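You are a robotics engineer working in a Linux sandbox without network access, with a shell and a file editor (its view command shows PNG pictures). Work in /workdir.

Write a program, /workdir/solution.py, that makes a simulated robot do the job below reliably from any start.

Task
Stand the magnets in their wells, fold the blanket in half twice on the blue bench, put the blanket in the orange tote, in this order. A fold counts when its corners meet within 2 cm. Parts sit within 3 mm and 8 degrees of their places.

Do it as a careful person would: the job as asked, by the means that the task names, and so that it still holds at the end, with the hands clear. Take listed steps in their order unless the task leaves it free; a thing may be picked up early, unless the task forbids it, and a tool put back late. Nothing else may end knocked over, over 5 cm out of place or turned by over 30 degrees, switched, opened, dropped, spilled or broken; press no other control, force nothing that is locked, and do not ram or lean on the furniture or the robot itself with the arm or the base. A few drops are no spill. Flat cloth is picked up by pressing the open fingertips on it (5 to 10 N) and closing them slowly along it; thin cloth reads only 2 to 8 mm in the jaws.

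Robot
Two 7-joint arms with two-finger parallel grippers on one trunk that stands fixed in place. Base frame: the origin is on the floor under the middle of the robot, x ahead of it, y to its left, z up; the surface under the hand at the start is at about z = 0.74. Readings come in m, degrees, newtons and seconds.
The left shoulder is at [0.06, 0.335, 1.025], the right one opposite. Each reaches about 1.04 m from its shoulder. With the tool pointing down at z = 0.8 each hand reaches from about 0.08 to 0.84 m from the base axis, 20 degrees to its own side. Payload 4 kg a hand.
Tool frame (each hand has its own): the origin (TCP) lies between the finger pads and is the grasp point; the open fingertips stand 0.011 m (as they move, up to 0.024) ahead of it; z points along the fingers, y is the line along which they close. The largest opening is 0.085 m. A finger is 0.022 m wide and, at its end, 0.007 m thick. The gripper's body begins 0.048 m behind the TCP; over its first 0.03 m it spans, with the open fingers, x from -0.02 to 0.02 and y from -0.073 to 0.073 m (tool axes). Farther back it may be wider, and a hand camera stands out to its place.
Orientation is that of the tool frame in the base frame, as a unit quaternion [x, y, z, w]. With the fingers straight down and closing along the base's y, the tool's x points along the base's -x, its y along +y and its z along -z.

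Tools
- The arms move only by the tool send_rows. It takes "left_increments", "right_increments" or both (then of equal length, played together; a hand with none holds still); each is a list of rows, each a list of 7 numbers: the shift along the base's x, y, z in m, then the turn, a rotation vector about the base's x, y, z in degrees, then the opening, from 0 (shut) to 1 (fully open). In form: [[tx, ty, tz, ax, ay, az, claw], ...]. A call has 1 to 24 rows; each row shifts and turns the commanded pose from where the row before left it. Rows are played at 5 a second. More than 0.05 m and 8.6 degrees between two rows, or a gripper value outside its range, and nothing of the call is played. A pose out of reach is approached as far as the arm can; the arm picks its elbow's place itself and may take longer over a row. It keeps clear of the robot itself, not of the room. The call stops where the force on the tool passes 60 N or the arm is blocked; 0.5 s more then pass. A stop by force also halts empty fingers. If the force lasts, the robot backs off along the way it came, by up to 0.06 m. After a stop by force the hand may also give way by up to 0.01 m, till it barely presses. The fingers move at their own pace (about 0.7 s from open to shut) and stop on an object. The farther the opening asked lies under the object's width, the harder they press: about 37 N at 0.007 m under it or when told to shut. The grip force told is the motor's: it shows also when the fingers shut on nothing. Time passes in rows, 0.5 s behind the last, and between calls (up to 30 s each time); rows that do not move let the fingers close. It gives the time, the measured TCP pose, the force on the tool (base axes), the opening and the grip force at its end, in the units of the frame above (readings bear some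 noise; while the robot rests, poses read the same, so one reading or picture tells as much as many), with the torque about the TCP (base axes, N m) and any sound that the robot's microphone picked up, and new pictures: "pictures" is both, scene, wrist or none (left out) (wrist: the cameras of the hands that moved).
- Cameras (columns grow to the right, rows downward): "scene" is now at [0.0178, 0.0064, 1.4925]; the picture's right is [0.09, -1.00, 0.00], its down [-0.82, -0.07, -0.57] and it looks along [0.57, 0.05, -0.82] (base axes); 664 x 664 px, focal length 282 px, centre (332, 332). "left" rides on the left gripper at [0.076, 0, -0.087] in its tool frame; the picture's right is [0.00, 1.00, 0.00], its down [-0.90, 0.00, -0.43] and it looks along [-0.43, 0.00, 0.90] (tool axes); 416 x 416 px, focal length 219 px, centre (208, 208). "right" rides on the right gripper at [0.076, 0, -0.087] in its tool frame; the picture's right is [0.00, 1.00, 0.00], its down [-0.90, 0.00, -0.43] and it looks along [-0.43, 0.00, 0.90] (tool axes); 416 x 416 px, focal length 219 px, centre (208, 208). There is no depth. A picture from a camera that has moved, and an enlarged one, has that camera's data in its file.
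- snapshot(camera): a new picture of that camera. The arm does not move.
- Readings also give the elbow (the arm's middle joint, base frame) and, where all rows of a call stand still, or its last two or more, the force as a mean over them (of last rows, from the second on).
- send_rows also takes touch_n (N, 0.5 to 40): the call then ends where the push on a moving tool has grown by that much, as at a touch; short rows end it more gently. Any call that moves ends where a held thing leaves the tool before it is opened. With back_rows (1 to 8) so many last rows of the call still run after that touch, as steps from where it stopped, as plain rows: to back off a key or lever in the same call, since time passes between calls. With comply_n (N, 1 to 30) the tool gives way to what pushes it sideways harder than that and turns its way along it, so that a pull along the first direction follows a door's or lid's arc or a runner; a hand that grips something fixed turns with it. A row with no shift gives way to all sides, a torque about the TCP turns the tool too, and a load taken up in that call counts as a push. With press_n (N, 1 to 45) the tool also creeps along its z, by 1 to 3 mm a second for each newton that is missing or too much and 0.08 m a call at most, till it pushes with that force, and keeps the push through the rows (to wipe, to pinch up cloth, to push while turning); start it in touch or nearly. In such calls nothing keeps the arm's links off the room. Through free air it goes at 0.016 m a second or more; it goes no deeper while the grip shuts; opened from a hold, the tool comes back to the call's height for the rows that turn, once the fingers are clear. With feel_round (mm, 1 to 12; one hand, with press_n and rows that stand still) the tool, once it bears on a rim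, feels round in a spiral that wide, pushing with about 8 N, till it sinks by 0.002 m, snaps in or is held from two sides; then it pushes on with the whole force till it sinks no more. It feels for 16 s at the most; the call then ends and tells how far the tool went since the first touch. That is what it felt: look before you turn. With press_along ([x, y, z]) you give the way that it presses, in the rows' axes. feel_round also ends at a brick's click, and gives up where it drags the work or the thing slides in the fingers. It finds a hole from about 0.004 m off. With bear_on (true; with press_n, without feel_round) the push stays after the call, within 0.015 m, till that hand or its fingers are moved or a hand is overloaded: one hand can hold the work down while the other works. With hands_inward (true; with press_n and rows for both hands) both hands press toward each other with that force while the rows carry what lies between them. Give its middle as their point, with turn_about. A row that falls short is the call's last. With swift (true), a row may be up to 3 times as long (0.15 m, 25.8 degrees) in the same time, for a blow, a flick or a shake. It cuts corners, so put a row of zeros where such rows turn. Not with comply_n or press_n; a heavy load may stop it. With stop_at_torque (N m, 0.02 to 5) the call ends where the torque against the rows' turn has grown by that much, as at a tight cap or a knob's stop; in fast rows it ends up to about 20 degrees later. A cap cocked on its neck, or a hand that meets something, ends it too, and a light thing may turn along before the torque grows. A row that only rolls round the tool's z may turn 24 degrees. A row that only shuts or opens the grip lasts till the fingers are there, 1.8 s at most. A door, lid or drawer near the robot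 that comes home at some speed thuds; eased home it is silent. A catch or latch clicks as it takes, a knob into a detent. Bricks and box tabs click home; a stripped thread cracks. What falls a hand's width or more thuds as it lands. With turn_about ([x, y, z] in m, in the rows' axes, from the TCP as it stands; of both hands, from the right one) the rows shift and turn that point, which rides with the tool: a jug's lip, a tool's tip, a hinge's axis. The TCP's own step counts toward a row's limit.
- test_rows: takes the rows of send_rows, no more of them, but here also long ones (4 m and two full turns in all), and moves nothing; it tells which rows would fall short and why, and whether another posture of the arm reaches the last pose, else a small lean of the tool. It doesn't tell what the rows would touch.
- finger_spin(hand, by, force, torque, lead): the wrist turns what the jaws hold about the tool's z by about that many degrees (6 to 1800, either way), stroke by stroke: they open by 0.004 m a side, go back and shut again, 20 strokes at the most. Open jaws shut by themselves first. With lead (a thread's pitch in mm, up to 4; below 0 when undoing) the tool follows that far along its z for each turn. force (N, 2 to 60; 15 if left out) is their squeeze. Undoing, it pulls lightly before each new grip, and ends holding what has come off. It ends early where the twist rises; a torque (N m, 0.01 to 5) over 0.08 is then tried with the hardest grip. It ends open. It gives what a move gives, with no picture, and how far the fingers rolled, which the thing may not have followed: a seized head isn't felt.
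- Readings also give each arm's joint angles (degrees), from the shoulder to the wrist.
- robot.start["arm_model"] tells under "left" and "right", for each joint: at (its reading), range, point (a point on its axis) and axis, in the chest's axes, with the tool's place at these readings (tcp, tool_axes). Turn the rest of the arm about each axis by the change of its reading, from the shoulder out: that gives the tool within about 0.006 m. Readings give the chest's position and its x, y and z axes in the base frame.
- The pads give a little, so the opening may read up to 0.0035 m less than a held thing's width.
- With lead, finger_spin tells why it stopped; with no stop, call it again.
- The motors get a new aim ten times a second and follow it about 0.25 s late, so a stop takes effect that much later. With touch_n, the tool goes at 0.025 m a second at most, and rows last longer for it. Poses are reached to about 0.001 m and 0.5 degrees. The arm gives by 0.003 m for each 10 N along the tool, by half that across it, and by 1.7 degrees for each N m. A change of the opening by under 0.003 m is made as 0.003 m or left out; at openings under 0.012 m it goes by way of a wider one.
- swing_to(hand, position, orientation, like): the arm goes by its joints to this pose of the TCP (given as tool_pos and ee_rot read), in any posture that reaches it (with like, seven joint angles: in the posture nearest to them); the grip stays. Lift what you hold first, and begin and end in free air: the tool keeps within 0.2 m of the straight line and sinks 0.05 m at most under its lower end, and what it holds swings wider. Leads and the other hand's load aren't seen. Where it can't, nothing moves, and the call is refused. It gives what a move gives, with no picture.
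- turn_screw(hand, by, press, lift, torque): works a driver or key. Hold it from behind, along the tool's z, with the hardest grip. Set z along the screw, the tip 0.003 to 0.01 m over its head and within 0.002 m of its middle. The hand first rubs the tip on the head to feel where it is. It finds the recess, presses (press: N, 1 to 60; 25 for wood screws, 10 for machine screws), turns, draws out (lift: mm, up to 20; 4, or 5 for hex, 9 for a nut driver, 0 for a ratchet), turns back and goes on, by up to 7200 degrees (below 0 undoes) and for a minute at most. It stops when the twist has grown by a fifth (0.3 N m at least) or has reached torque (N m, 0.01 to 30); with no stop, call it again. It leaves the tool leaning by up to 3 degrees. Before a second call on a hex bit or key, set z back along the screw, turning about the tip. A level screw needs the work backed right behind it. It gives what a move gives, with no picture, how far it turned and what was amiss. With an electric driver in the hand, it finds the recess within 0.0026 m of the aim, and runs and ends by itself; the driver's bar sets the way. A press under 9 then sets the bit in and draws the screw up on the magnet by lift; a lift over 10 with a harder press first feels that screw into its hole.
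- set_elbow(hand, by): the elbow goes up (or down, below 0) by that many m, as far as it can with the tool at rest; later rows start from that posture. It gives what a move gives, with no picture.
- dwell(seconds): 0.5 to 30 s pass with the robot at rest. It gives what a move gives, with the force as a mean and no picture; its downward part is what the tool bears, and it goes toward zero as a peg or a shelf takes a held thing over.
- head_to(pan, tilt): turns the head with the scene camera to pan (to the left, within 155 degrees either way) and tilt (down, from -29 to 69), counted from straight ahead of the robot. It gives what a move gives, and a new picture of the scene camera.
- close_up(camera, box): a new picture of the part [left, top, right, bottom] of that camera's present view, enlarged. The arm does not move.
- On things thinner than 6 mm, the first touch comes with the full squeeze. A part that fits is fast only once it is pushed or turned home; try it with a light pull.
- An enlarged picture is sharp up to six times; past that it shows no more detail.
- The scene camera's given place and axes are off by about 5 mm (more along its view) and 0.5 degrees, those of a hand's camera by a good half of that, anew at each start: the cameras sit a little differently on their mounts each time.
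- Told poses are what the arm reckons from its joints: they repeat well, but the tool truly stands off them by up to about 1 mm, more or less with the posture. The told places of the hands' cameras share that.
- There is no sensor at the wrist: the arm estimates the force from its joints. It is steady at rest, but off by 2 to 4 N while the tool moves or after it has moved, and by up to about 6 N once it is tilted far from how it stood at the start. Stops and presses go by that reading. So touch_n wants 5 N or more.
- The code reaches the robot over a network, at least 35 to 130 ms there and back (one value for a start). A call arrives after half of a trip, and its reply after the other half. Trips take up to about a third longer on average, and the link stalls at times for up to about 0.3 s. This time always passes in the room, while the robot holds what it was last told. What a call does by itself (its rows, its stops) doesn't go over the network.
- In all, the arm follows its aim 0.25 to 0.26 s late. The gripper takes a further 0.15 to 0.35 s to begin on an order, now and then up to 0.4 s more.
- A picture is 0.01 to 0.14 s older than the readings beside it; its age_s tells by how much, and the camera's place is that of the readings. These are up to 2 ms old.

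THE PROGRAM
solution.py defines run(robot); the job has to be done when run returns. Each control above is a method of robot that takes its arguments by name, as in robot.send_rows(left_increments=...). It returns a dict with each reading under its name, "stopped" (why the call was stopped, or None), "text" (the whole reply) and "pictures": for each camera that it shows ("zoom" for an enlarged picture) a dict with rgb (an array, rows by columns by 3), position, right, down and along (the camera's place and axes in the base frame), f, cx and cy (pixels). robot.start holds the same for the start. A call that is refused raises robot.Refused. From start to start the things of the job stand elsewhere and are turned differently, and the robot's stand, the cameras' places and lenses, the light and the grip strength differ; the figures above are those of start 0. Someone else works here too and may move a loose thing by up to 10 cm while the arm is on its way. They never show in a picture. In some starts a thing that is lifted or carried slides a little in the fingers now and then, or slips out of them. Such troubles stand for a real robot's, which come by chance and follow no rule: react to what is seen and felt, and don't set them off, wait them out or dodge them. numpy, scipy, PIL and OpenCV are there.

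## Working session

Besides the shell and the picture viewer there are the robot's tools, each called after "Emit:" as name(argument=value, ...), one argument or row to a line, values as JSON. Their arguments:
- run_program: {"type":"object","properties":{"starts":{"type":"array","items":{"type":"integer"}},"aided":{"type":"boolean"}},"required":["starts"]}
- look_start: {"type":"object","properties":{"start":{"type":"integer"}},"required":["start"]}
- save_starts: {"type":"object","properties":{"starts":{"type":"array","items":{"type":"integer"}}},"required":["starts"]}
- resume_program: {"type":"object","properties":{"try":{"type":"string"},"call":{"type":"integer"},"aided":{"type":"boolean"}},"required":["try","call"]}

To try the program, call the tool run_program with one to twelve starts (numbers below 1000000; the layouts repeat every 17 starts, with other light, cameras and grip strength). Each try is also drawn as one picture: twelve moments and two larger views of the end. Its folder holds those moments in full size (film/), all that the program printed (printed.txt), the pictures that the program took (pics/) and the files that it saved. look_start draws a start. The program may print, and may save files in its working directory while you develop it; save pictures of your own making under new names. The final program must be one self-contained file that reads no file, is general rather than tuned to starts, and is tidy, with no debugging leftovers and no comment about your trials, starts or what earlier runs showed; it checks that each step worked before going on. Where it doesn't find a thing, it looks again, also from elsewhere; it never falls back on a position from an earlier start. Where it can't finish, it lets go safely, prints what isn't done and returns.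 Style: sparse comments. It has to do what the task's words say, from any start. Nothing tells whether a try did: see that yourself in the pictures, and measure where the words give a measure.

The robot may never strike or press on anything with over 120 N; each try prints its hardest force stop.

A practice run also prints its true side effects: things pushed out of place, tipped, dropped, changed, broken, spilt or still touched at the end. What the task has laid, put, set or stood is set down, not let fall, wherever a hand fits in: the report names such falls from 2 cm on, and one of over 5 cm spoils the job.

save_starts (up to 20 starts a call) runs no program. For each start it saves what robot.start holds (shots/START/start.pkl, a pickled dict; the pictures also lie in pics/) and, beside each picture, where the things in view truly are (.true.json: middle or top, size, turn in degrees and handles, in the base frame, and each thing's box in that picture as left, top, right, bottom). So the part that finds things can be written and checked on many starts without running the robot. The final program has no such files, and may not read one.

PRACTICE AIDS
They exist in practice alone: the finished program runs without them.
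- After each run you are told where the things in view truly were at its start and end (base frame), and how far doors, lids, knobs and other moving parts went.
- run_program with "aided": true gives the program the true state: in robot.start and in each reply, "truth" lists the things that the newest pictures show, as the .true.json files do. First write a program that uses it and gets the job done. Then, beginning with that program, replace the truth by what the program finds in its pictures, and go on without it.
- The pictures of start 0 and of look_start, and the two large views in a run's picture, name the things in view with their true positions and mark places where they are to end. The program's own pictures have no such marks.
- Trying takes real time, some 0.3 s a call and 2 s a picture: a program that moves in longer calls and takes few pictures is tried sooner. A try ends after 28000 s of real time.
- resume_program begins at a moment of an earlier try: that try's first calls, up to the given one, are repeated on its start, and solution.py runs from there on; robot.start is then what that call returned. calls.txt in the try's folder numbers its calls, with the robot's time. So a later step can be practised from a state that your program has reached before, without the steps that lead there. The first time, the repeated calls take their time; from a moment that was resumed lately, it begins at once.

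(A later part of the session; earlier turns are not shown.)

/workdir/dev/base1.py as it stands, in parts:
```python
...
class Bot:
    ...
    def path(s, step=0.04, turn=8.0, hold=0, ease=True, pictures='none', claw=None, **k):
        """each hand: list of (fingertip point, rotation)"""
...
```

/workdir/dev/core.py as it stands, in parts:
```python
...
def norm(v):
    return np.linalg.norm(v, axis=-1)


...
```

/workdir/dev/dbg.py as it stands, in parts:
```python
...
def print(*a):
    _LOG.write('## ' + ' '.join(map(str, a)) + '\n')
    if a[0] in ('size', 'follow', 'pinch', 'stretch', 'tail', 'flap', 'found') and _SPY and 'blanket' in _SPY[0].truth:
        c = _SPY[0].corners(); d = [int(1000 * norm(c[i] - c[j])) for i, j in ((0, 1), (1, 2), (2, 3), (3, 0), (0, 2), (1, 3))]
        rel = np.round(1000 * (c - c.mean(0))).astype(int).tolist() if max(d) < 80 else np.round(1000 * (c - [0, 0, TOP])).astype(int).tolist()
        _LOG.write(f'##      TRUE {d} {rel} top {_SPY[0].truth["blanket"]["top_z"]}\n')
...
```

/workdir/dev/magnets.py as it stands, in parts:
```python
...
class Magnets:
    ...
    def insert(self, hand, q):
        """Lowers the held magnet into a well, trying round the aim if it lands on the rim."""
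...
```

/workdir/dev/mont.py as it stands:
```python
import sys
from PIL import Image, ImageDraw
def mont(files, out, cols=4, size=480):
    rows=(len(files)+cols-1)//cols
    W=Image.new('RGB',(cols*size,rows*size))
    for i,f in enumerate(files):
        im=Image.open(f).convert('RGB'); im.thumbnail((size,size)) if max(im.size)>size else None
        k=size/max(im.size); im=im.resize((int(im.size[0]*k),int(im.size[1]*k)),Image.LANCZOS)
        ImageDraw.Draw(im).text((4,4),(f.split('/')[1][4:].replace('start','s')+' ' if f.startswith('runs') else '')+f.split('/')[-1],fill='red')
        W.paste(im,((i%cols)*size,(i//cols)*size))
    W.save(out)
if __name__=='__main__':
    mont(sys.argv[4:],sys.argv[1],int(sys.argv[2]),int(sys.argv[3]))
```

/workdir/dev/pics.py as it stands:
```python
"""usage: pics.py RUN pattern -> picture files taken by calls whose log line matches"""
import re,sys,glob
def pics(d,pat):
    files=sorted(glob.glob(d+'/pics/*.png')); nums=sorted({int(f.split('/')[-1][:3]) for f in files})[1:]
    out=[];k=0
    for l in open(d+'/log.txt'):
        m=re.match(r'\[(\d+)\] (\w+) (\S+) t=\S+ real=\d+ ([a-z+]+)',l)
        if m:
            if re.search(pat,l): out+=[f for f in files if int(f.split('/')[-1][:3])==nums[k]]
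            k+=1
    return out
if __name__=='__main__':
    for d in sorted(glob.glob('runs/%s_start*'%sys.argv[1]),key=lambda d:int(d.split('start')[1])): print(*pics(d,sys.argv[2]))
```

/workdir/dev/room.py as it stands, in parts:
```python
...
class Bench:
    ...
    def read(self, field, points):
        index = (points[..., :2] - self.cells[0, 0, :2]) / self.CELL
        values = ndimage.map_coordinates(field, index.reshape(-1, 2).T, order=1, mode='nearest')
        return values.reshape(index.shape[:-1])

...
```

```bash
cd /workdir && grep -E '^## (hem|size|STAGE|     TRUE|spreading)' runs/093_start108/log.txt | awk '/STAGE rough/{p=1} p' | grep -E 'hem|size|STAGE|TRUE' | cut -c1-200 | awk '/^## +TRUE/{t=$0; next} /STAGE/{print; print "    " t; next} {print}' | head -70; echo; awk '/STAGE magnets/{exit} 1' runs/093_start107/log.txt | grep -E '^##' | cut -c1-160 | head -60
```

```text
## STAGE rough 277.8
    
## hem 0.355 0.093 1.34 0.041 True -260.33854993584515 [0.6043 0.1309 0.74  ]
## hem 0.475 0.034 0.07 0.099 False -171.38243957583006 [0.7029 0.3696 0.74  ]
## STAGE spread 314.1
    ##      TRUE [311, 445, 325, 471, 560, 554] [[455, 115, 4], [765, 127, 27], [778, 572, 43], [455, 586, 3]] top 0.804
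## size [-9.9394 -5.5953] [-29.3763 -37.254 ] [0.8859 1.484  0.7538 2.5885] [10.4003  4.4122  7.9534  5.7733] [0.057616137, 0.06450468] [0.7744 0.1224 0.7704 0.5874 0.4488 0.1156 0.4527 0.585 ]
## hem 0.475 0.009 0.05 0.03 False 0.022357458889700865 [0.4572 0.3495 0.74  ]
## hem 0.355 0.055 0.04 0.164 False -268.8153069762176 [0.608  0.1186 0.74  ]
## hem 0.355 0.04 0.28 0.062 False -87.96719832052985 [0.6154 0.5893 0.74  ]
## STAGE spread 346.9
    ##      TRUE [263, 474, 266, 474, 551, 535] [[746, 103, 46], [486, 104, 1], [470, 578, 3], [735, 577, 32]] top 0.805
## size [-7.7513 -4.0708] [-53.2318 -53.7097] [1.3254 1.0173 1.7834 2.0776] [1.904  3.7024 6.4616 9.215 ] [0.08063338, 0.2338278] [0.7683 0.5773 0.7783 0.1102 0.4665 0.5764 0.477  0.1056]
## hem 0.355 0.059 0.25 0.04 True -89.299156293399 [0.6222 0.5785 0.74  ]
## hem 0.475 0.007 0.44 0.046 False 1.7401359194982575 [0.4772 0.3411 0.74  ]
## hem 0.355 0.062 0.48 0.031 True -269.99548180441155 [0.6327 0.1035 0.74  ]
## hem 0.475 -0.004 0.46 0.018 False -178.61847253169975 [0.7775 0.3405 0.74  ]
## STAGE spread 382.6
    ##      TRUE [262, 461, 277, 473, 541, 536] [[479, 96, 5], [739, 106, 36], [742, 567, 56], [470, 569, 3]] top 0.808
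## size [-5.1938 -1.6232] [-64.2157 -50.8144] [0.9229 0.834  3.1204 1.9591] [9.0367 6.2875 5.7912 5.0112] [0.1392485, 0.15646832] [0.7504 0.5842 0.7842 0.1156 0.4599 0.5703 0.4805 0.0974]
## hem 0.355 0.079 0.43 0.031 True -86.53908047367102 [0.6034 0.5774 0.74  ]
## hem 0.475 0.004 0.04 0.024 False 2.7222723759174983 [0.4744 0.3321 0.74  ]
## hem 0.355 0.065 0.57 0.055 True -266.41754824484474 [0.6312 0.1057 0.74  ]
## hem 0.475 0.006 0.58 0.05 False -174.82464012480298 [0.7607 0.3488 0.74  ]
## STAGE spread 416.6
    ##      TRUE [265, 475, 266, 473, 551, 536] [[745, 101, 45], [483, 100, 1], [467, 575, 4], [732, 574, 31]] top 0.804
## size [-6.8378 -5.1119] [-50.9363 -56.6467] [0.9521 0.8509 0.8083 1.7073] [0.4875 3.5501 5.8576 5.4281] [0.08366014, 0.1081935] [0.7666 0.577  0.7774 0.109  0.4626 0.5705 0.4792 0.1009]
## hem 0.355 0.059 0.3 0.045 True -88.81152526250568 [0.6192 0.5763 0.74  ]
## hem 0.475 0.005 0.04 0.052 False 2.0851135202206024 [0.4753 0.3389 0.74  ]
## hem 0.355 0.061 0.35 0.03 True -269.4863851298362 [0.6305 0.1006 0.74  ]
## hem 0.475 -0.002 0.41 0.012 False -178.30921641039043 [0.7755 0.3398 0.74  ]
## STAGE spread 450.0
    ##      TRUE [265, 454, 275, 473, 537, 534] [[486, 83, 6], [750, 109, 20], [727, 561, 59], [457, 556, 3]] top 0.805
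## size [-4.0991 -4.3089] [-61.3774 -52.6393] [1.1068 0.9535 1.1597 1.51  ] [0.0471 2.5763 4.8513 5.5275] [0.06653313, 0.07589337] [0.7385 0.5857 0.7884 0.1175 0.4465 0.5554 0.4876 0.0865]
## STAGE rough 544.6
    ##      TRUE [207, 410, 293, 323, 215, 470] [[480, 341, 8], [479, 543, 55], [463, 133, 61], [749, 161, 1]] top 0.812
## size [ 14.948  -46.9289] [   2.8261 -254.1928] [ 0.9117 19.893   6.8405  7.1764] [42.2682 12.3727  2.9643 19.6887] [0.11905486, 1.7587314] [0.785  0.1631 0.5195 0.5749 0.4302 0.1166 0.4233 0.5446]
## hem 0.355 0.035 0.46 0.033 True -261.4035888146036 [0.5833 0.1354 0.74  ]
## STAGE spread 583.3
    ##      TRUE [284, 410, 287, 437, 503, 519] [[452, 443, 5], [463, 159, 1], [871, 167, 45], [888, 454, 43]] top 0.801
## size [-6.8499 -2.5509] [-41.5578 -37.3995] [1.0618 1.393  1.0195 0.7421] [3.4976 1.7296 4.5524 4.721 ] [0.0057407804, 0.48779857] [0.4503 0.4377 0.9181 0.4565 0.4615 0.1244 0.9337 0.1393]
## hem 0.475 0.011 0.73 0.02 False -87.7394213419109 [0.6854 0.4484 0.74  ]
## hem 0.355 0.043 0.01 0.033 True 1.7585158815893465 [0.4578 0.2809 0.74  ]
## hem 0.475 0.01 0.27 0.046 False -268.2044049326221 [0.6999 0.1316 0.74  ]
## hem 0.355 0.044 0.94 0.058 True -177.74895686902312 [0.9243 0.2998 0.74  ]
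## STAGE spread 619.2
    ##      TRUE [255, 442, 239, 474, 527, 513] [[494, 100, 5], [747, 130, 22], [729, 572, 11], [490, 574, 1]] top 0.804
## size [-9.7114 -4.7195] [-61.6687 -58.8555] [1.2365 1.3769 1.8495 2.4814] [4.3364 6.9948 5.2445 6.7736] [0.037926488, 0.2119377] [0.7837 0.1056 0.783  0.5709 0.4905 0.0997 0.4868 0.5699]
## hem 0.355 0.074 0.75 0.034 True -88.70825356276458 [0.6342 0.5717 0.74  ]
## hem 0.475 0.007 0.01 0.032 False 0.15962705582401782 [0.494  0.3352 0.74  ]
## hem 0.355 0.073 0.11 0.024 True 89.92855005545758 [0.6365 0.0988 0.74  ]
## hem 0.475 -0.005 0.77 0.024 False -179.9691905077026 [0.7774 0.3337 0.74  ]
## STAGE spread 651.6
    ##      TRUE [272, 461, 270, 466, 535, 538] [[741, 112, 25], [470, 111, 1], [468, 572, 1], [737, 578, 31]] top 0.804
## size [-6.3796 -4.6456] [-52.1093 -41.9603] [1.2534 1.2739 1.0042 2.622 ] [ 2.4835  2.1968 11.0338 11.0658] [0.09132704, 0.24794397] [0.7671 0.5731 0.7779 0.1046 0.4643 0.5745 0.4649 0.1042]
## hem 0.355 0.061 0.21 0.034 True -89.5836354793023 [0.6214 0.575  0.74  ]
## hem 0.475 0.017 0.53 0.064 False 0.1446187992092547 [0.4717 0.3405 0.74  ]
## hem 0.355 0.05 0.56 0.038 True 88.72272150085706 [0.6252 0.1029 0.74  ]
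## hem 0.475 -0.005 0.47 0.028 False -178.45584680343615 [0.7772 0.3368 0.74  ]
## STAGE spread 686.1
    ##      TRUE [255, 466, 276, 473, 546, 533] [[481, 92, 7], [735, 110, 32], [733, 576, 37], [459, 565, 2]] top 0.804
## size [-6.5111 -4.33  ] [-52.69   -54.6513] [0.8578 0.7769 0.7588 1.9998] [0.7761 3.4197 5.0532 7.1584] [0.09572156, 0.14553533] [0.7587 0.5719 0.7735 0.1036 0.4565 0.5611 0.4735 0.0908]
## hem 0.355 0.059 0.35 0.04 True -87.48240684317479 [0.6117 0.5684 0.74  ]
## hem 0.475 0.005 0.11 0.036 False 2.3146836855829775 [0.4705 0.3269 0.74  ]
## hem 0.355 0.061 0.4 0.027 True -267.92191530592646 [0.6275 0.095  0.74  ]
## hem 0.475 0.004 0.55 0.028 False -178.01842173111203 [0.7691 0.3353 0.74  ]
## STAGE spread 718.5
    ##      TRUE [278, 475, 269, 465, 547, 541] [[744, 109, 47], [469, 103, 1], [466, 578, 1], [734, 574, 30]] top 0.803
## size [-6.5858 -4.6044] [-50.6996 -43.2319] [0.9021 0.7142 1.5365 4.5   ] [6.2471 8.5069 9.6345 5.6746] [0.08492589, 0.09435607] [0.7652 0.1083 0.7727 0.5766 0.461  0.1038 0.461  0.5742]

## shift right None [0.9947 1.     0.973 ]
## tote [ 0.5695 -0.2633  0.74  ] -0.08879089355469816 0.34151190519332886 0.225036159157753 True
## survey 0 5 5 []
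## plan (0.050557967182802394, 'right', -5, 314.9112091064453, -0.08879089355469816)
## shift right [ 0.001  -0.0005 -0.0061] [0.9947 1.     0.973 ]
## knob [ 0.4248 -0.43    0.769 ] 0.010639468772545619 0.9869331268406015 well [ 0.4241 -0.1771  0.751 ]
## miss [-0.0001 -0.001   0.0002] 0.0216
## setback <run_path>.Setback: a hand did not get to its place
## tote [ 0.5712 -0.2626  0.74  ] -0.18452453613282316 0.3448587656021118 0.22733831405639648 True
## survey 0 4 5 []
## survey 0 4 5 []
## plan (0.8708676426230854, 'right', 0, -0.18452453613282316, -0.18452453613282316)
## knob [ 0.4199 -0.2815  0.773 ] 0.011999116646487385 0.7633662249533907 well [ 0.4242 -0.1771  0.751 ]
## upright 8.298907466199763 2 [ 0.4197 -0.2817  0.755 ] [-0.1444 -0.9895 -0.    ] [ 0.4208 -0.2738  0.748  -8.3021  0.      0.    ] [  0.5988  -0.3078   0.748 
## miss [-0.0008  0.0001 -0.0046] 0.0391
## miss [-0.0003 -0.0002 -0.0001] 0.0216
## tote [ 0.5707 -0.262   0.74  ] -0.1956863403320419 0.3452056348323822 0.22727221250534058 True
## survey 0 5 5 []
## plan (0.01741361496629348, 'right', 0, -0.1956863403320419, -0.1956863403320419)
## knob [ 0.5944 -0.3024  0.773 ] 0.010774415487127936 0.9915841295982547 well [ 0.4239 -0.1771  0.751 ]
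## miss [ 0.0002  0.0002 -0.0007] 0.0216
## setback <run_path>.Setback: a hand did not get to its place
## tote [ 0.5716 -0.2627  0.74  ] -0.014434814453135658 0.345476359128952 0.22779041528701782 True
## survey 0 5 5 []
## plan (0.05394778648385397, 'right', -10, 14.985565185546864, -0.014434814453135658)
## knob [ 0.5101 -0.2403  0.773 ] 0.010675407538293201 0.9844574074650587 well [ 0.424  -0.3532  0.751 ]
## miss [-0.0004 -0.0001 -0.0002] 0.0216
## setback <run_path>.Setback: a hand did not get to its place
## tote [ 0.5711 -0.2629  0.74  ] -0.05981445312501066 0.3451516330242157 0.2278735488653183 True
## survey 0 5 5 []
## plan (0.055133093906818864, 'right', -10, 14.94018554687499, -0.05981445312501066)
## knob [ 0.5154 -0.2406  0.773 ] 0.01065641865868202 0.9823577576263907 well [ 0.424  -0.3533  0.751 ]
## miss [-0.0001  0.0004 -0.0004] 0.0221
## height 0.00010698376773177198 [-0.0005 -0.0003 -0.0001]
## tote [ 0.5713 -0.2651  0.74  ] 0.4913524985313451 0.3441447615623474 0.22795261442661285 True
## survey 1 4 4 [3]
## plan (0.13691206000661743, 'right', -15, 345.49135249853134, 0.4913524985313451)
## knob [ 0.3761 -0.4308  0.769 ] 0.01099525128284447 0.9522798066394897 well [ 0.4232 -0.1804  0.751 ]
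## miss [-0.0002 -0.0004 -0.0009] 0.0216
## height -1.2594854639891295e-05 [-0.0002 -0.0003  0.    ]
## tote [ 0.5733 -0.2641  0.74  ] 0.1332030743360555 0.34384769201278687 0.22815726697444916 True
## survey 2 3 2 [3, 3]
## plan (0.027773451061627617, 'right', -5, 345.13320307433605, 0.1332030743360555)
## knob [ 0.477  -0.4345  0.769 ] 0.010650323604208287 0.9913974863139574 well [ 0.4231 -0.2224  0.751 ]
## miss [-0.0001  0.0002 -0.001 ] 0.0221
## height -9.231690684352589e-05 [-0.0001 -0.0007  0.0001]
## tote [ 0.5714 -0.2632  0.74  ] 0.08424738794565556 0.34391239285469055 0.22740785777568817 True
## survey 3 2 2 [2, 2, 1]
## plan (0.07620464135071035, 'right', -5, 345.08424738794565, 0.08424738794565556)
## knob [ 0.6391 -0.4404  0.769 ] 0.010770894193297199 0.9905460102299132 well [ 0.4237 -0.2662  0.751 ]
## miss [-0.0003  0.0003 -0.0003] 0.0216
## height -0.00020379520417745933 [-0.0007  0.0002  0.0002]
## tote [ 0.5715 -0.2634  0.74  ] -0.0570602416992152 0.34315240383148193 0.22762849926948547 True
## survey 4 1 1 [2, 2, 1, 2]
## plan (1.0027100809749125, 'right', 30, -0.0570602416992152, 89.94293975830078)
## knob [ 0.888  -0.3894  0.769 ] 0.01117841785037839 0.9649263440929308 well [ 0.4232 -0.3095  0.751 ]
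## miss [ 0.0001 -0.0004 -0.0001] 0.0
## setback <run_path>.Setback: missed the magnet
## tote [ 0.5703 -0.264   0.74  ] 0.0318873561918771 0.34299618005752563 0.22713430225849152 True
## survey 4 1 1 [3, 3, 2, 2]
```

```bash
cd /workdir && grep -n -B7 -m3 'setback <run_path>.Setback: a hand did not' runs/093_start107/log.txt | cut -c1-260; echo; grep -n -A12 'def go(' dev/core.py; grep -n -A62 'def play' dev/core.py; grep -c 'did not get to its place' runs/093_start*/log.txt
```

```text
19-## knob [ 0.4248 -0.43    0.769 ] 0.010639468772545619 0.9869331268406015 well [ 0.4241 -0.1771  0.751 ]
20-[12] send_rows grasp<move<stand t=31.0 real=45  | r [ 0.4245 -0.4299  0.7855] F[2.1, -1.6, -1.7] gap 0.0363 g0.1 q[-11  33   9 114 -11  39 -18]
21-[13] send_rows grasp<move<stand t=32.8 real=47  | r [ 0.4239 -0.4283  0.7576] F[2.3, -0.7, -2.3] gap 0.0363 g0.1 q[-12  36   8 115 -12  34 -17]
22-[14] send_rows grip<grasp<move<stand t=34.2 real=49  | r [ 0.4242 -0.4283  0.7578] F[2.4, -0.5, -2.5] gap 0.0216 g38.7 q[-12  36   7 115 -12  34 -16]
23-## miss [-0.0001 -0.001   0.0002] 0.0216
24-[15] send_rows carry<bring<insert<move<stand t=36.7 real=54  | r [ 0.4231 -0.1978  0.8053] F[2.1, -1.2, -0.8] gap 0.0 g27.1 q[ 18  31  -2 110  -1  43 -22]
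25-     > stopped in row 11 (right hand): the held thing left the tool; the commanded pose is now the measured one
26:## setback <run_path>.Setback: a hand did not get to its place
--
75-## knob [ 0.5944 -0.3024  0.773 ] 0.010774415487127936 0.9915841295982547 well [ 0.4239 -0.1771  0.751 ]
76-[49] send_rows grasp<move<stand t=103.4 real=161  | r [ 0.5944 -0.3023  0.7901] F[2.1, 0.7, 0.9] gap 0.0313 g0.1 q[ -6  46 -16  85  14  51 -14]
77-[50] send_rows grasp<move<stand t=105.2 real=164  | r [ 0.5944 -0.3026  0.7625] F[2.5, -1.6, -0.1] gap 0.0313 g0.0 q[ -6  48 -15  86  15  48 -15]
78-[51] send_rows grip<grasp<move<stand t=106.4 real=166  | r [ 0.5943 -0.3026  0.7627] F[2.7, -1.6, 0.2] gap 0.0216 g38.6 q[ -6  48 -15  86  15  48 -15]
79-## miss [ 0.0002  0.0002 -0.0007] 0.0216
80-[52] send_rows carry<bring<insert<move<stand t=108.5 real=170  | r [ 0.4609 -0.2045  0.8053] F[0.5, -2.2, 0.5] gap 0.0 g28.5 q[  6  33 -16 109  14  39 -31]
81-     > stopped in row 9 (right hand): the held thing left the tool; the commanded pose is now the measured one
82:## setback <run_path>.Setback: a hand did not get to its place
--
94-## knob [ 0.5101 -0.2403  0.773 ] 0.010675407538293201 0.9844574074650587 well [ 0.424  -0.3532  0.751 ]
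95-[60] send_rows grasp<move<stand t=122.2 real=192  | r [ 0.5079 -0.2408  0.7905] F[1.2, 1.1, -1.2] gap 0.0315 g0.0 q[  0  44 -19  90  16  58 -10]
96-[61] send_rows grasp<move<stand t=124.0 real=194  | r [ 0.5084 -0.2408  0.7618] F[1.0, -0.7, 1.9] gap 0.0315 g0.0 q[  0  47 -18  91  16  54 -10]
97-[62] send_rows grip<grasp<move<stand t=125.1 real=197  | r [ 0.5087 -0.2407  0.7623] F[1.0, -1.0, 2.1] gap 0.0216 g39.0 q[  0  47 -18  91  16  54 -10]
98-## miss [-0.0004 -0.0001 -0.0002] 0.0216
99-[63] send_rows carry<bring<insert<move<stand t=126.7 real=200  | r [ 0.4777 -0.2808  0.8058] F[-0.3, 0.4, 1.5] gap 0.0 g31.0 q[ -6  39 -19  97  14  56 -10]
100-     > stopped in row 5 (right hand): the held thing left the tool; the commanded pose is now the measured one
101:## setback <run_path>.Setback: a hand did not get to its place

463:    def go(self, hand, *points, **options):
464-        return self.glide({hand: points}, **options)
465-
466-    def view_from(self, hand, *points, rest=0):
467-        return self.look(hand, self.go(hand, *points, rest=rest, pictures='wrist'))
468-
469-    def swing(self, hand, q):
470-        """Goes by the joints, to a posture with the elbow up and the wrist mid-range; partly by rows if there is no such way."""
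471-        turn = rotation(q)
472-        for _ in range(3):
473-            with contextlib.suppress(Setback):
474-                self.call('swing_to', hand=hand, position=(q[:3] - turn.apply([0, 0, TIP])).tolist(),
475-                          orientation=turn.as_quat().tolist(), like=posture(hand, q))
410:    def play(self, rows, pictures='none', **options):
411-        count = len(next(iter(rows.values())))
412-        for i in range(0, count, 24):
413-            part = {h + '_increments': np.asarray(r[i:i + 24], float).tolist() for h, r in rows.items()}
414-            aims = {h: self.now[h + '_tool_pos'] + np.sum(part[h + '_increments'], 0)[:3] for h in rows}
415-            reply = self.call('send_rows', pictures=pictures if i + 24 >= count else 'none', **part, **options)
416-            if reply['stopped'] or any(norm(reply[h + '_tool_pos'] - aim) > 0.02 for h, aim in aims.items()):
417-                break
418-        return reply
419-
420-    def route(self, ways, step=0.045, ease=False):
421-        """Poses of both hands, row by row, along the given waypoints."""
422-        knots = {}
423-        for h, points in ways.items():
424-            k = np.array([self.pose(h), *points])
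425-            out = outward(h, k)
426-            k[:, 3] = out + wrap(k[:, 3] - out)
427-            knots[h] = k
428-        legs = [np.diff(k, axis=0) for k in knots.values()]
429-        length = np.max([np.maximum(norm(d[:, :3]) / step, norm(d[:, 3:]) / 7.5) for d in legs], 0)
430-        marks = np.r_[0, np.cumsum(length + 1e-6)]
431-        pace = np.ones(math.ceil(marks[-1]))
432-        if ease and len(pace) > 1:
433-            pace = np.r_[0.25, 0.6, pace[1:], 0.6, 0.25]
434-        times = np.r_[0, np.cumsum(pace)] / pace.sum() * marks[-1]
435-        return {h: np.stack([np.interp(times, marks, k[:, i]) for i in range(6)], 1) for h, k in knots.items()}
436-
437-    def room(self, track):
438-        """Free space between the arms at each row of a route."""
439-        return clearance({h: track.get(h, self.pose(h)) for h in HANDS})
440-
441-    def glide(self, ways, step=0.045, rest=0, ease=True, pictures='none', openings=None, close=False, **options):
442-        """Moves the hands together through their waypoints, and checks that they got there.
443-
444-        Their openings change to the given ones on the way; `close` is for hands that work side by side.
445-        """
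446-        track = self.route(ways, step, ease)
447-        room = self.room(track)
448-        if room[1:].min() < min(-0.06 if close else -0.02, room[0] - 0.003):
449-            raise Setback('the arms would meet')
450-        rows = {}
451-        for h, q in track.items():
452-            turn = Rotation.concatenate([self.turned(h), rotation(q[1:])])
453-            place = q[:, :3] - turn.apply([0, 0, TIP])
454-            steps = np.c_[np.diff(place, axis=0), (turn[1:] * turn[:-1].inv()).as_rotvec(degrees=True)]
455-            steps[:, 3:] /= np.maximum(norm(steps[:, 3:]) / 8.5, 1)[:, None]
456-            before, self.claw[h] = self.claw[h], (openings or {}).get(h, self.claw[h] * STROKE) / STROKE
457-            rows[h] = np.r_[np.c_[steps, np.linspace(before, self.claw[h], len(q))[1:]], np.tile([0] * 6 + [self.claw[h]], (rest, 1))]
458-        reply = self.play(rows, pictures, **options)
459-        if not options and any(norm(self.tip(h) - q[-1, :3]) > 0.02 for h, q in track.items()):
460-            raise Setback('a hand did not get to its place')
461-        return reply
462-
463-    def go(self, hand, *points, **options):
464-        return self.glide({hand: points}, **options)
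465-
466-    def view_from(self, hand, *points, rest=0):
467-        return self.look(hand, self.go(hand, *points, rest=rest, pictures='wrist'))
468-
469-    def swing(self, hand, q):
470-        """Goes by the joints, to a posture with the elbow up and the wrist mid-range; partly by rows if there is no such way."""
471-        turn = rotation(q)
472-        for _ in range(3):
runs/093_start101/log.txt:0
runs/093_start102/log.txt:0
runs/093_start103/log.txt:0
runs/093_start104/log.txt:0
runs/093_start105/log.txt:0
runs/093_start106/log.txt:0
runs/093_start107/log.txt:3
runs/093_start108/log.txt:0
runs/093_start109/log.txt:0
runs/093_start110/log.txt:0
runs/093_start111/log.txt:0
runs/093_start112/log.txt:0
```

```bash
cd /workdir && p() { ls runs/093_start$1/pics/*_right.png | awk -F/ -v n=$2 '{split($4,a,"_"); if (a[1]+0>=n) {print; exit}}'; }; grep -h 'right' runs/093_start103/calls.txt | head -3; python3 - <<'EOF'
import glob,re,os,sys
sys.path.insert(0,'dev')
from mont import mont
fs=[]
for s in (103,110,104,102,109):
    L=open(f'runs/093_start{s}/log.txt').read()
    calls=open(f'runs/093_start{s}/calls.txt').read().splitlines()
    # pictures that only the right camera took alone, after the half
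    pics=sorted(glob.glob(f'runs/093_start{s}/pics/*.png'))
    n=0; want=[]
    for l in L.splitlines():
        m=re.match(r'\[(\d+)\] (\S+) (\S*) t=\S+ real=\d+ (\S*)',l)
        if m and m.group(4) and m.group(4)!='|':
            n+=1
            if 'look<take_side' in l: want.append(n)
    ids=sorted({os.path.basename(p)[:3] for p in pics})[1:]
    for w in want: fs.append(f'runs/093_start{s}/pics/{ids[w-1]}_right.png')
print(fs)
mont([f for f in fs if os.path.exists(f)],'v/a.png',3,416)
EOF
tail -n +1 runs/093_start109/log.txt | grep -B12 -m1 'SETBACK' | cut -c1-200; ls runs/093_start109/pics | tail -42 | grep png | tr '\n' ' '
```

```text
['runs/093_start103/pics/203_right.png', 'runs/093_start103/pics/318_right.png', 'runs/093_start110/pics/180_right.png', 'runs/093_start104/pics/196_right.png', 'runs/093_start102/pics/233_right.png', 'runs/093_start109/pics/209_right.png']
## pinch 0.0601 0.0044 [0.5273 0.0227 0.7715]
##      TRUE [12, 5, 17, 14, 9, 14] [[-3, 6, 0], [5, -3, -2], [5, 3, -4], [-6, -7, 6]] top 0.791
[203] send_rows put_away<fold_and_store t=497.6 real=1646  | r [ 0.5459 -0.376   0.8301] F[0.2, 4.2, -0.8] gap 0.0044 g37.3 q[-28  51  12  92 -56  77  66]
     c [[0.427, -0.267, 0.745], [0.437, -0.274, 0.743], [0.435, -0.269, 0.742], [0.426, -0.278, 0.745]] open 0.21 top 0.85
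[204] send_rows put_away<fold_and_store t=500.0 real=1663  | r [ 0.5451 -0.5015  0.7651] F[0.5, 3.3, 1.1] gap 0.0044 g37.6 q[-32  58  18  81 -51  75  69]
     c [[0.429, -0.355, 0.748], [0.436, -0.359, 0.747], [0.435, -0.357, 0.745], [0.426, -0.366, 0.754]] open 0.24 top 0.789
## follow [0.0601, 0.0044]
##      TRUE [8, 3, 15, 12, 7, 14] [[-3, 4, -1], [5, 0, -2], [4, 2, -4], [-6, -7, 5]] top 0.789
[205] send_rows put_away<fold_and_store t=501.4 real=1671  | r [ 0.5455 -0.5093  0.7699] F[0.9, 3.8, -1.5] gap 0.0403 g0.0 q[-30  56  19  81 -50  74  68]
     c [[0.429, -0.357, 0.748], [0.436, -0.362, 0.747], [0.435, -0.359, 0.745], [0.426, -0.369, 0.754]] open 0.26 top 0.775
[206] send_rows put_away<fold_and_store t=504.2 real=1679  | r [ 0.5439 -0.5509  0.8649] F[0.3, 1.0, -1.3] gap 0.0403 g0.1 q[-15  38  30  89 -37  61  57]
[207] send_rows reach<view_at<overlook<inspect<measure t=506.5 real=1682 right+left | l [0.5577 0.3812 1.06  ] F[-1.6, 0.0, -0.5] gap 0.0853 g0.0 q[-22   8 -19  96   4  51  -3] | r [ 0.51   -0.4423  0
## SETBACK <run_path>.Setback: an edge of the blanket is not where it should be 506.5
215_right.png 224_left.png 224_right.png 225_left.png 225_right.png 226_left.png 227_zoom.png 228_left.png 230_zoom.png 249_left.png 249_right.png 251_left.png 251_right.png 262_left.png 275_right.png 289_left.png 302_right.png 315_left.png 329_left.png 329_right.png 336_scene.png 
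```

View /workdir/v/a.png

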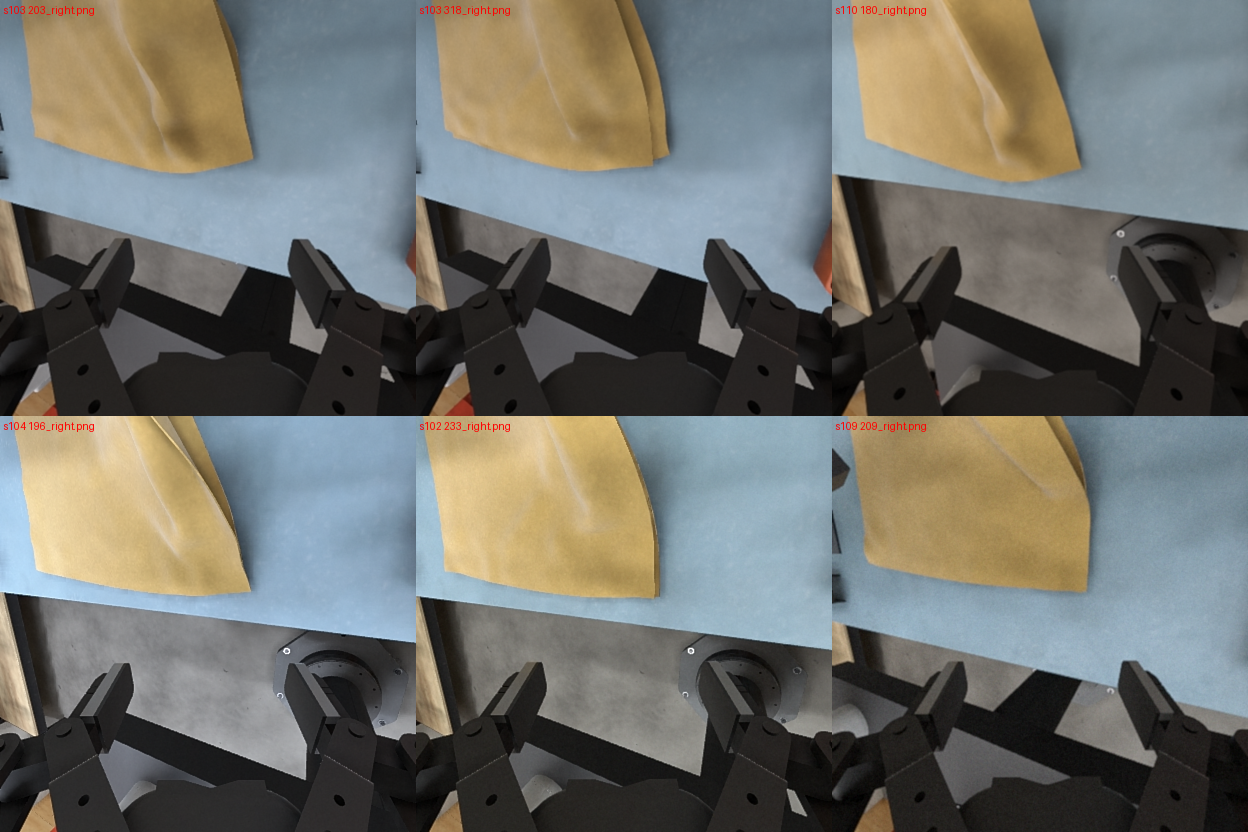

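```bash
cd /workdir && cat > dev/flip.py <<'EOF'
import glob,re,numpy as np,collections
out=collections.defaultdict(list)
for d in sorted(glob.glob('runs/08[5-9]_*')+glob.glob('runs/09*')):
    try: L=open(d+'/log.txt').read().splitlines()
    except: continue
    c=None; st=None
    for l in L:
        if l.startswith('     c '): c=np.array(eval(l[7:l.index(' open')]))
        m=re.findall(r'\| [lr] \[([^\]]+)\]',l)
        if len(m)==2 and l.startswith('['):
            T=np.array([[float(x) for x in t.split()] for t in m])
            side=np.sign(np.cross(T[0]-T[1],c.mean(0)-T.mean(0))[2]) if c is not None else 0
            if 'send_rows gather<spread' in l: st=dict(s0=side,span=np.linalg.norm(T[0]-T[1]))
            if st and 'follow<take_along<spread' in l: st['T']=T
            if st and 'grip<let_go' in l and 'T' in st: st['s1']=side; st['x']=T.mean(0)-c.mean(0)
        if st and 's1' in st and l.startswith('## size'):
            v=[np.array([float(x) for x in t.split()]) for t in re.findall(r'\[([^\]]+)\]',l.replace(',',' '))[:2]]
            out[(st['span']>0.34,st['s0']!=st['s1'],st['x'][0]>0)].append((d[5:8]+'/'+d[14:],v[0].round().astype(int).tolist(),v[1].round().astype(int).tolist())); st=None
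        if st and 's1' in st and l.startswith('## hem'):
            out[(st['span']>0.34,st['s0']!=st['s1'],st['x'][0]>0)].append((d[5:8]+'/'+d[14:],'off')); st=None
for k in sorted(out):
    print('long,flip,forth',k,len(out[k]))
    if k[0]:
        for x in out[k]: print('   ',x)
    else: print('   ',[x[1] for x in out[k]][-25:])
EOF
python3 dev/flip.py 2>/dev/null; grep -h 'spreading' runs/093_start108/log.txt | tail -8; python3 dev/mont.py v/a.png 3 416 runs/093_start109/pics/249_right.png runs/093_start109/pics/226_left.png $(ls runs/093_start107/pics/*.png | tail -22 | grep left | head -7); awk '/STAGE spread/{p=1} p' runs/093_start107/log.txt | grep -A1 -E '^## (size|refine|pinch|follow)' | head -20 | cut -c1-220
```

```text
long,flip,forth (np.False_, np.False_, np.False_) 5
    [[-36, -39], [-17, -2], [-45, -40], [-6, -47], [-32, -36]]
long,flip,forth (np.False_, np.False_, np.True_) 20
    [[-40, -31], [6, -37], [-12, -3], [-13, 2], [3, -9], [-56, 6], [-6, 3], [-10, -15], [-2, -7], [-28, -12], [-37, -38], [-46, 8], [-13, -40], [-5, -8], [-7, -3], [-30, -32], [-12, -8], 'off', [-14, 1], [-12, 0]]
long,flip,forth (np.False_, np.True_, np.True_) 1
    [[-35, -33]]
long,flip,forth (np.True_, np.False_, np.False_) 1
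    ('090/97', [-1, -4], [-15, 4])
long,flip,forth (np.True_, np.False_, np.True_) 9
    ('090/87', [-13, -1], [-3, -4])
    ('090/92', [-4, -7], [-5, -2])
    ('090/97', [-8, -9], [-61, -59])
    ('090/99', [-4, -4], [-58, -56])
    ('093/102', [-39, -41], [-4, -3])
    ('093/108', [-10, -6], [-29, -37])
    ('093/108', [-10, -5], [-62, -59])
    ('093/109', [-7, -3], [-53, 13])
    ('093/110', [-5, -10], [-60, -62])
long,flip,forth (np.True_, np.True_, np.True_) 7
    ('093/108', [-8, -4], [-53, -54])
    ('093/108', [-5, -2], [-64, -51])
    ('093/108', [-7, -5], [-51, -57])
    ('093/108', [-4, -4], [-61, -53])
    ('093/108', [-6, -5], [-52, -42])
    ('093/108', [-7, -4], [-53, -55])
    ('093/108', [-7, -5], [-51, -43])
## spreading [14.4, 13.5, 12.4]
## spreading [9.9, 30.2, 104.7, 194.0, 7.3, 25.4]
## spreading [894.0, 974.0, 891.2]
## spreading [14.4, 13.4, 12.4]
## spreading [10.3, 30.4, 100.6, 179.8, 7.3, 25.8]
## spreading [729.8, 808.7, 726.6]
## spreading [14.3, 13.4, 12.3]
## spreading [10.2, 29.5, 102.9, 184.6, 7.4, 24.8]
## size [-4.5917 -7.8624] [-4.2394 -8.5339] [2.4007 0.866  1.0252 1.1206] [ 3.9765  6.4381  0.8928 27.1766] [0.020262748, 0.2626102] [ 0.4635  0.3737  0.9172  0.2495  0.3677  0.0363  0.8194 -0.0829]
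##      TRUE [313, 430, 354, 467, 592, 523] [[916, 253, 1], [790, -34, 2], [365, 36, 7], [465, 376, 1]] top 0.759
--
## refine left 5.2
## refine right -8.7
## half [0.6, 0.3, 0.2, 0.0, 0.1, 0.2, 0.0, 0.1]
--
## pinch [(0.0115, 7.2), (0.0113, 8.2)]
##      TRUE [316, 401, 356, 443, 575, 500] [[910, 257, 1], [777, -30, 3], [380, 32, 6], [482, 374, 1]] top 0.759
--
## follow [0.0028, 0.0028]
##      TRUE [332, 36, 355, 7, 362, 325] [[311, 381, 68], [303, 49, 84], [294, 19, 66], [310, 374, 69]] top 1.043
--
## follow [0.0028, 0.0028]
##      TRUE [337, 30, 357, 5, 362, 332] [[416, 379, 1], [434, 42, 2], [416, 17, 4], [416, 374, 3]] top 0.769
--
## size [-1.5158 -2.203 ] [-6.076   4.0302] [0.6486 0.3725 0.4127 0.375  0.6472 0.0235 0.412  0.016 ]
##      TRUE [337, 30, 356, 5, 361, 332] [[417, 379, 1], [434, 42, 2], [416, 18, 4], [417, 374, 3]] top 0.749
--
## pinch [(0.0115, 8.5)]
```

View /workdir/v/a.png

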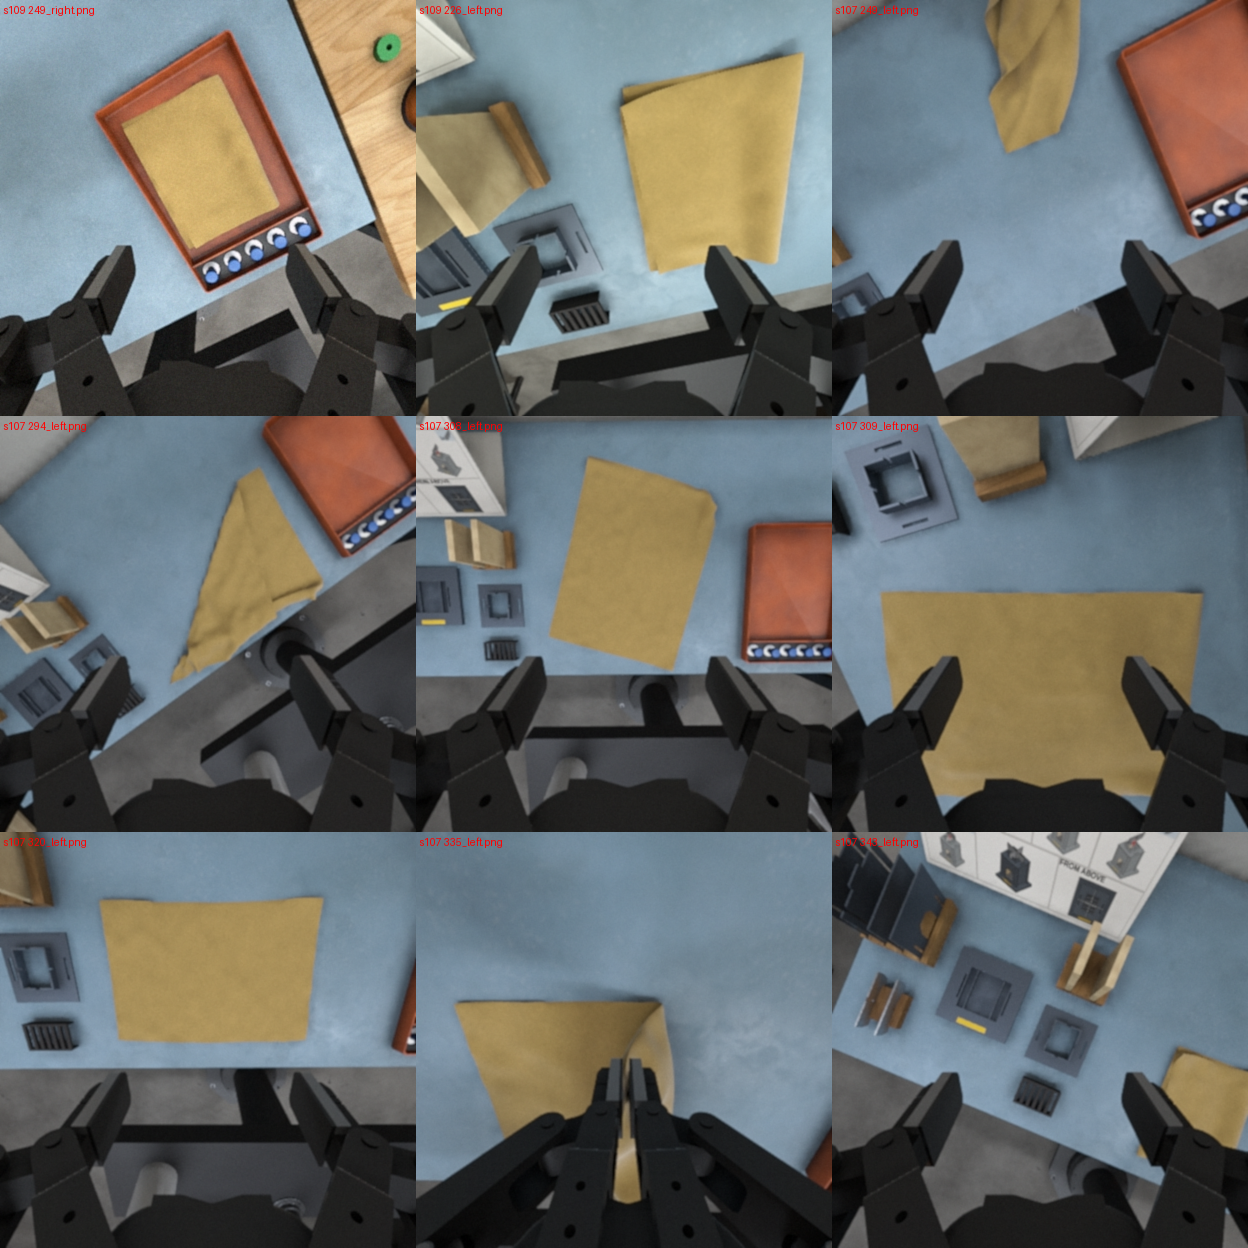

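```bash
cd /workdir && grep -E '^## (STAGE|SETBACK|tail|flap|stretch|hem|size|rough|short|follow)' runs/093_start106/log.txt | cut -c1-130 | head -70; grep -B7 -m1 'could not lay' runs/093_start106/log.txt | grep -v '^     c' | cut -c1-330
```

```text
## STAGE magnets 192.1
## rough [(12.8, 'left', 44.657757905584106), (78.9, 'right', -37.842242094415894)]
## tail (0.04416068211134029, -0.0666203213744142) 35.76029114338277 True 0.005663785158408302 [-69.582  20.      0.   ]
## stretch 0.5088322918210253
## follow [0.0029, 0.0029]
## follow [0.0029, 0.0029]
## flap [(array([0.262, 0.239]), True, 0.485), (array([ 0.095, -0.096]), True, 0.245), (array([0.267, 0.243]), True, 0.488), (arra
## follow [0.0019, 0.0029]
## stretch 0.2878421960121332
## short [8.0, 8.0, 1119.1]
## follow [0.0019, 0.0024]
## follow [0.0019, 0.0024]
## follow [0.0019, 0.0024]
## follow [0.0019, 0.0024]
## SETBACK <run_path>.Setback: could not lay the blanket down 284.7
## tail (-0.0238620153614713, 0.02499095799023435) 2.444971063468266 True 0.0 [62.1027 10.      0.    ]
## stretch 0.569649075585575
## follow [0.0019, 0.0019]
## follow [0.0019, 0.0019]
## flap [(array([0.102, 0.078]), True, 0.401), (array([0.102, 0.078]), True, 0.401), (array([0.102, 0.078]), True, 0.401), (array(
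## follow [0.0029, 0.0019]
## stretch 0.3712284161733666
## follow [0.0024, 0.0019]
## follow [0.0024, 0.0019]
## follow [0.0024, 0.0019]
## STAGE rough 366.9
## tail (0.06282200423386972, 0.05842364411471921) -10.26548649711225 True 0.04071050274299987 [-70.6077  40.       0.    ]
## stretch 0.5088801383483578
## follow [0.0029, 0.0032]
## follow [0.0029, 0.0032]
## flap [(array([0.06 , 0.035]), True, 0.363), (array([0.061, 0.035]), True, 0.362), (array([0.075, 0.048]), False, 0.364), (array
## follow [0.0029, 0.0032]
## stretch 0.36994579156222634
## follow [0.0029, 0.0032]
## follow [0.0029, 0.0032]
## follow [0.0029, 0.0032]
## STAGE rough 475.4
## tail (0.08985069871712431, -0.016828955249344375) -10.688548100268974 False 0.06917061363130532 [-101.0308   40.        0.    ]
## stretch 0.4555665015547298
## tail (0.04342133236435235, 0.02550400374580207) 10.224062939778904 True 0.0 [69.8818 10.      0.    ]
## stretch 0.5066952309422096
## follow [0.0024, 0.0019]
## follow [0.0024, 0.0019]
## flap [(array([0.23 , 0.231]), False, 0.477), (array([ 0.073, -0.074]), True, 0.274), (array([0.232, 0.233]), False, 0.479), (ar
## follow [0.0019, 0.0019]
## stretch 0.2919939371087316
## short [8.0, 8.5, 1119.4]
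## follow [0.0019, 0.0019]
## follow [0.0019, 0.0019]
## follow [0.0019, 0.0019]
## follow [0.0019, 0.0019]
## SETBACK <run_path>.Setback: could not lay the blanket down 617.7
## tail (0.028435763796110864, -0.036591366320712804) 11.880190261835082 True 0.0 [71.5379 10.      0.    ]
## stretch 0.5183203728677297
## follow [0.0019, 0.0029]
## follow [0.0019, 0.0029]
## flap [(array([0.264, 0.226]), False, 0.477), (array([ 0.1  , -0.087]), True, 0.25), (array([0.271, 0.233]), False, 0.483), (arr
## follow [0.0029, 0.0029]
## stretch 0.3728595585309779
## SETBACK <run_path>.Setback: the blanket slipped out 690.9
## tail (0.04094299233344281, -0.019385565561378985) 9.26869707147327 False 0.0037221636900698534 [-81.0735  30.       0.    ]
## follow [0.0019, 0.0024]
##      TRUE [220, 361, 318, 369, 459, 400] [[444, -386, 1], [658, -402, 50], [646, -554, 378], [421, -329, 365]] top 1.156
[141] send_rows follow<lay_by_edge<lay_roughly<unfold<fold_and_store t=284.7 real=817  | l [ 0.4571 -0.3233  1.1161] F[0.0, -4.9, 1.6] gap 0.0019 g31.5 q[ 72  30  12  71  14  32 -27] | r [ 0.656  -0.5324  1.1329] F[-1.6, 1.5, -1.8] gap 0.0024 g32.4 q[-43  66 -38   2 -24 118  82]
     > right hand out of reach, approached as far as the arm can: row 2 (row 2: joint 4, 6 at its end (1 is at the shoulder); short by 0.014 m and 4.0 degrees)
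## follow [0.0019, 0.0024]
##      TRUE [213, 365, 319, 356, 452, 390] [[446, -388, 1], [656, -396, 41], [649, -550, 372], [430, -318, 350]] top 1.149
## SETBACK <run_path>.Setback: could not lay the blanket down 284.7
```

```bash
cd /workdir && cat > dev/ear.py <<'EOF'
import glob,re,numpy as np
rows=[]
for d in sorted(glob.glob('runs/0[789]*')):
    try: L=open(d+'/log.txt').read().splitlines()
    except: continue
    last=None; st=None
    for i,l in enumerate(L):
        if l.startswith('## size') and l.count('[')>=6: last=l
        if l.startswith('## STAGE flat') and last: st=last; half=False
        if st and l.startswith('## STAGE half'): half=True
        if st and l.startswith('## SETBACK'): st=None
        if st and half and l.startswith('##      TRUE'):
            v=[np.array([float(x) for x in t.split()]) for t in re.findall(r'\[([^\]]+)\]',st.replace(',',' '))[:4]]
            t=sorted(eval(l[13:l.index(']')+1]))[:2]
            rows.append((int(v[3][[1,3]].max()),d[5:8]+'/'+d[14:],v[0].round().astype(int).tolist(),v[1].round().astype(int).tolist(),v[2].round(1).tolist(),v[3].round().astype(int).tolist(),t)); st=None
for r in sorted(rows): print(*r[1:])
EOF
python3 dev/ear.py; python3 dev/finds.py v/a.png 093 106 101 111 104 110; cat dev/finds.py | head -30; sed -n 1,5p dev/fake.py
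```

```text
082/83 [-58, -40] [-1, -7] [5.4, 1.1, 1.2, 0.8] [5, 1, 5, 2] [10, 18]
090/91 [-35, -33] [-2, -3] [2.2, 1.2, 0.8, 0.7] [5, 1, 4, 1] [4, 6]
093/103 [-45, -40] [-9, -8] [1.3, 1.4, 0.9, 1.3] [3, 1, 1, 2] [5, 5]
093/110 [-12, -8] [-3, -11] [1.1, 0.7, 0.9, 0.8] [4, 2, 3, 2] [2, 7]
093/111 [-32, -36] [-6, -2] [1.0, 0.9, 1.0, 0.9] [4, 2, 2, 1] [5, 8]
082/71 [-4, -4] [-2, -4] [0.8, 1.4, 0.9, 1.1] [4, 1, 6, 4] [2, 14]
093/109 [-30, -32] [-6, 0] [1.2, 0.8, 1.6, 0.9] [6, 2, 3, 3] [5, 6]
090/100 [-40, -31] [0, -7] [4.0, 1.6, 0.9, 0.8] [6, 4, 4, 4] [4, 8]
093/102 [-2, -7] [-3, -3] [1.5, 1.4, 1.0, 0.9] [3, 4, 4, 2] [5, 6]
090/88 [3, -9] [-1, -2] [1.5, 2.3, 0.8, 1.0] [8, 5, 5, 6] [4, 13]
093/105 [-13, -40] [-6, -4] [2.9, 1.6, 0.7, 0.7] [4, 5, 6, 4] [4, 5]
090/87 [-13, 2] [-2, -7] [1.2, 1.7, 0.7, 0.9] [4, 3, 6, 7] [1, 5]
093/101 [5, -2] [1, -3] [1.1, 1.0, 1.8, 2.8] [7, 7, 0, 3] [7, 9]
082/75 [-3, -37] [-3, 1] [1.7, 5.9, 1.0, 1.7] [5, 7, 3, 1] [4, 10]
090/86 [-36, -39] [-9, -2] [1.7, 2.0, 0.8, 1.2] [2, 7, 3, 1] [2, 5]
090/92 [-4, -7] [-5, -2] [1.4, 1.0, 2.2, 1.1] [8, 8, 2, 2] [5, 5]
093/103 [-6, -47] [-6, -2] [1.4, 2.4, 1.1, 1.5] [2, 7, 7, 2] [21, 21]
082/80 [-2, -48] [-5, 3] [3.5, 1.3, 1.4, 1.9] [2, 9, 4, 4] [2, 15]
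082/70 [-2, -10] [-5, -5] [0.9, 1.1, 1.0, 1.0] [6, 10, 3, 4] [2, 2]
093/104 [-46, 8] [-5, -1] [4.8, 1.8, 0.8, 0.8] [5, 6, 5, 10] [3, 6]
082/69 [-5, -2] [-4, -3] [2.0, 1.5, 1.2, 1.2] [6, 5, 4, 12] [6, 25]
082/73 [-6, 4] [4, -5] [6.2, 2.1, 0.7, 1.3] [7, 11, 6, 10] [3, 4]
082/77 [-35, -42] [-8, -2] [8.2, 1.2, 1.3, 1.0] [2, 14, 4, 1] [5, 9]
093/112 [-12, 0] [-4, -8] [2.7, 2.3, 0.9, 0.8] [8, 6, 7, 25] [6, 16]
093/107 [-5, -8] [-4, -9] [2.4, 0.9, 1.0, 1.1] [4, 6, 1, 27] [5, 30]
082/82 [4, -16] [-1, -6] [3.3, 1.5, 1.1, 1.5] [8, 5, 3, 29] [5, 9]
30
import sys,re
sys.path.insert(0,'dev')
from pics import pics
from mont import mont
def finds(d):
    out=[];fs=pics(d,r'.')
    import glob
    files=sorted(glob.glob(d+'/pics/*.png')); nums=sorted({int(f.split('/')[-1][:3]) for f in files})[1:]
    k=0;last=None
    for l in open(d+'/log.txt'):
        m=re.match(r'\[(\d+)\] (\w+) (\S+) t=\S+ real=\d+ ([a-z+]+)',l)
        if m:
            if 'overlook' in l or 'snapshot' in l: 
                c=[f for f in files if int(f.split('/')[-1][:3])==nums[k]]
                if 'overlook' in l: last=c
                elif last is not None: last=c+last
            k+=1
        if l.startswith('## found') and len(l.split())<7 and '(' in l and last:
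            out.append(last); last=None
    return out
if __name__=='__main__':
    import numpy as np
    from PIL import Image
    res=[]
    for s in sys.argv[3:]:
        for c in finds('runs/%s_start%s'%(sys.argv[2],s)):
            def y(f):
                a=np.asarray(Image.open(f).convert('RGB')).astype(float); return ((a[...,2]<0.7*a[...,1])&(a[...,1]>0.75*a[...,0])&(a[...,1]<0.95*a[...,0])).sum()
            res.append(max(c,key=y))
    mont(res,sys.argv[1],7,256); print(len(res))
exec(open('/workdir/dev/chk3.py').read().split("if __name__")[0])
import traceback as _tb
class Fake:
    class Refused(Exception): pass
    def __init__(s, pics=()):
```

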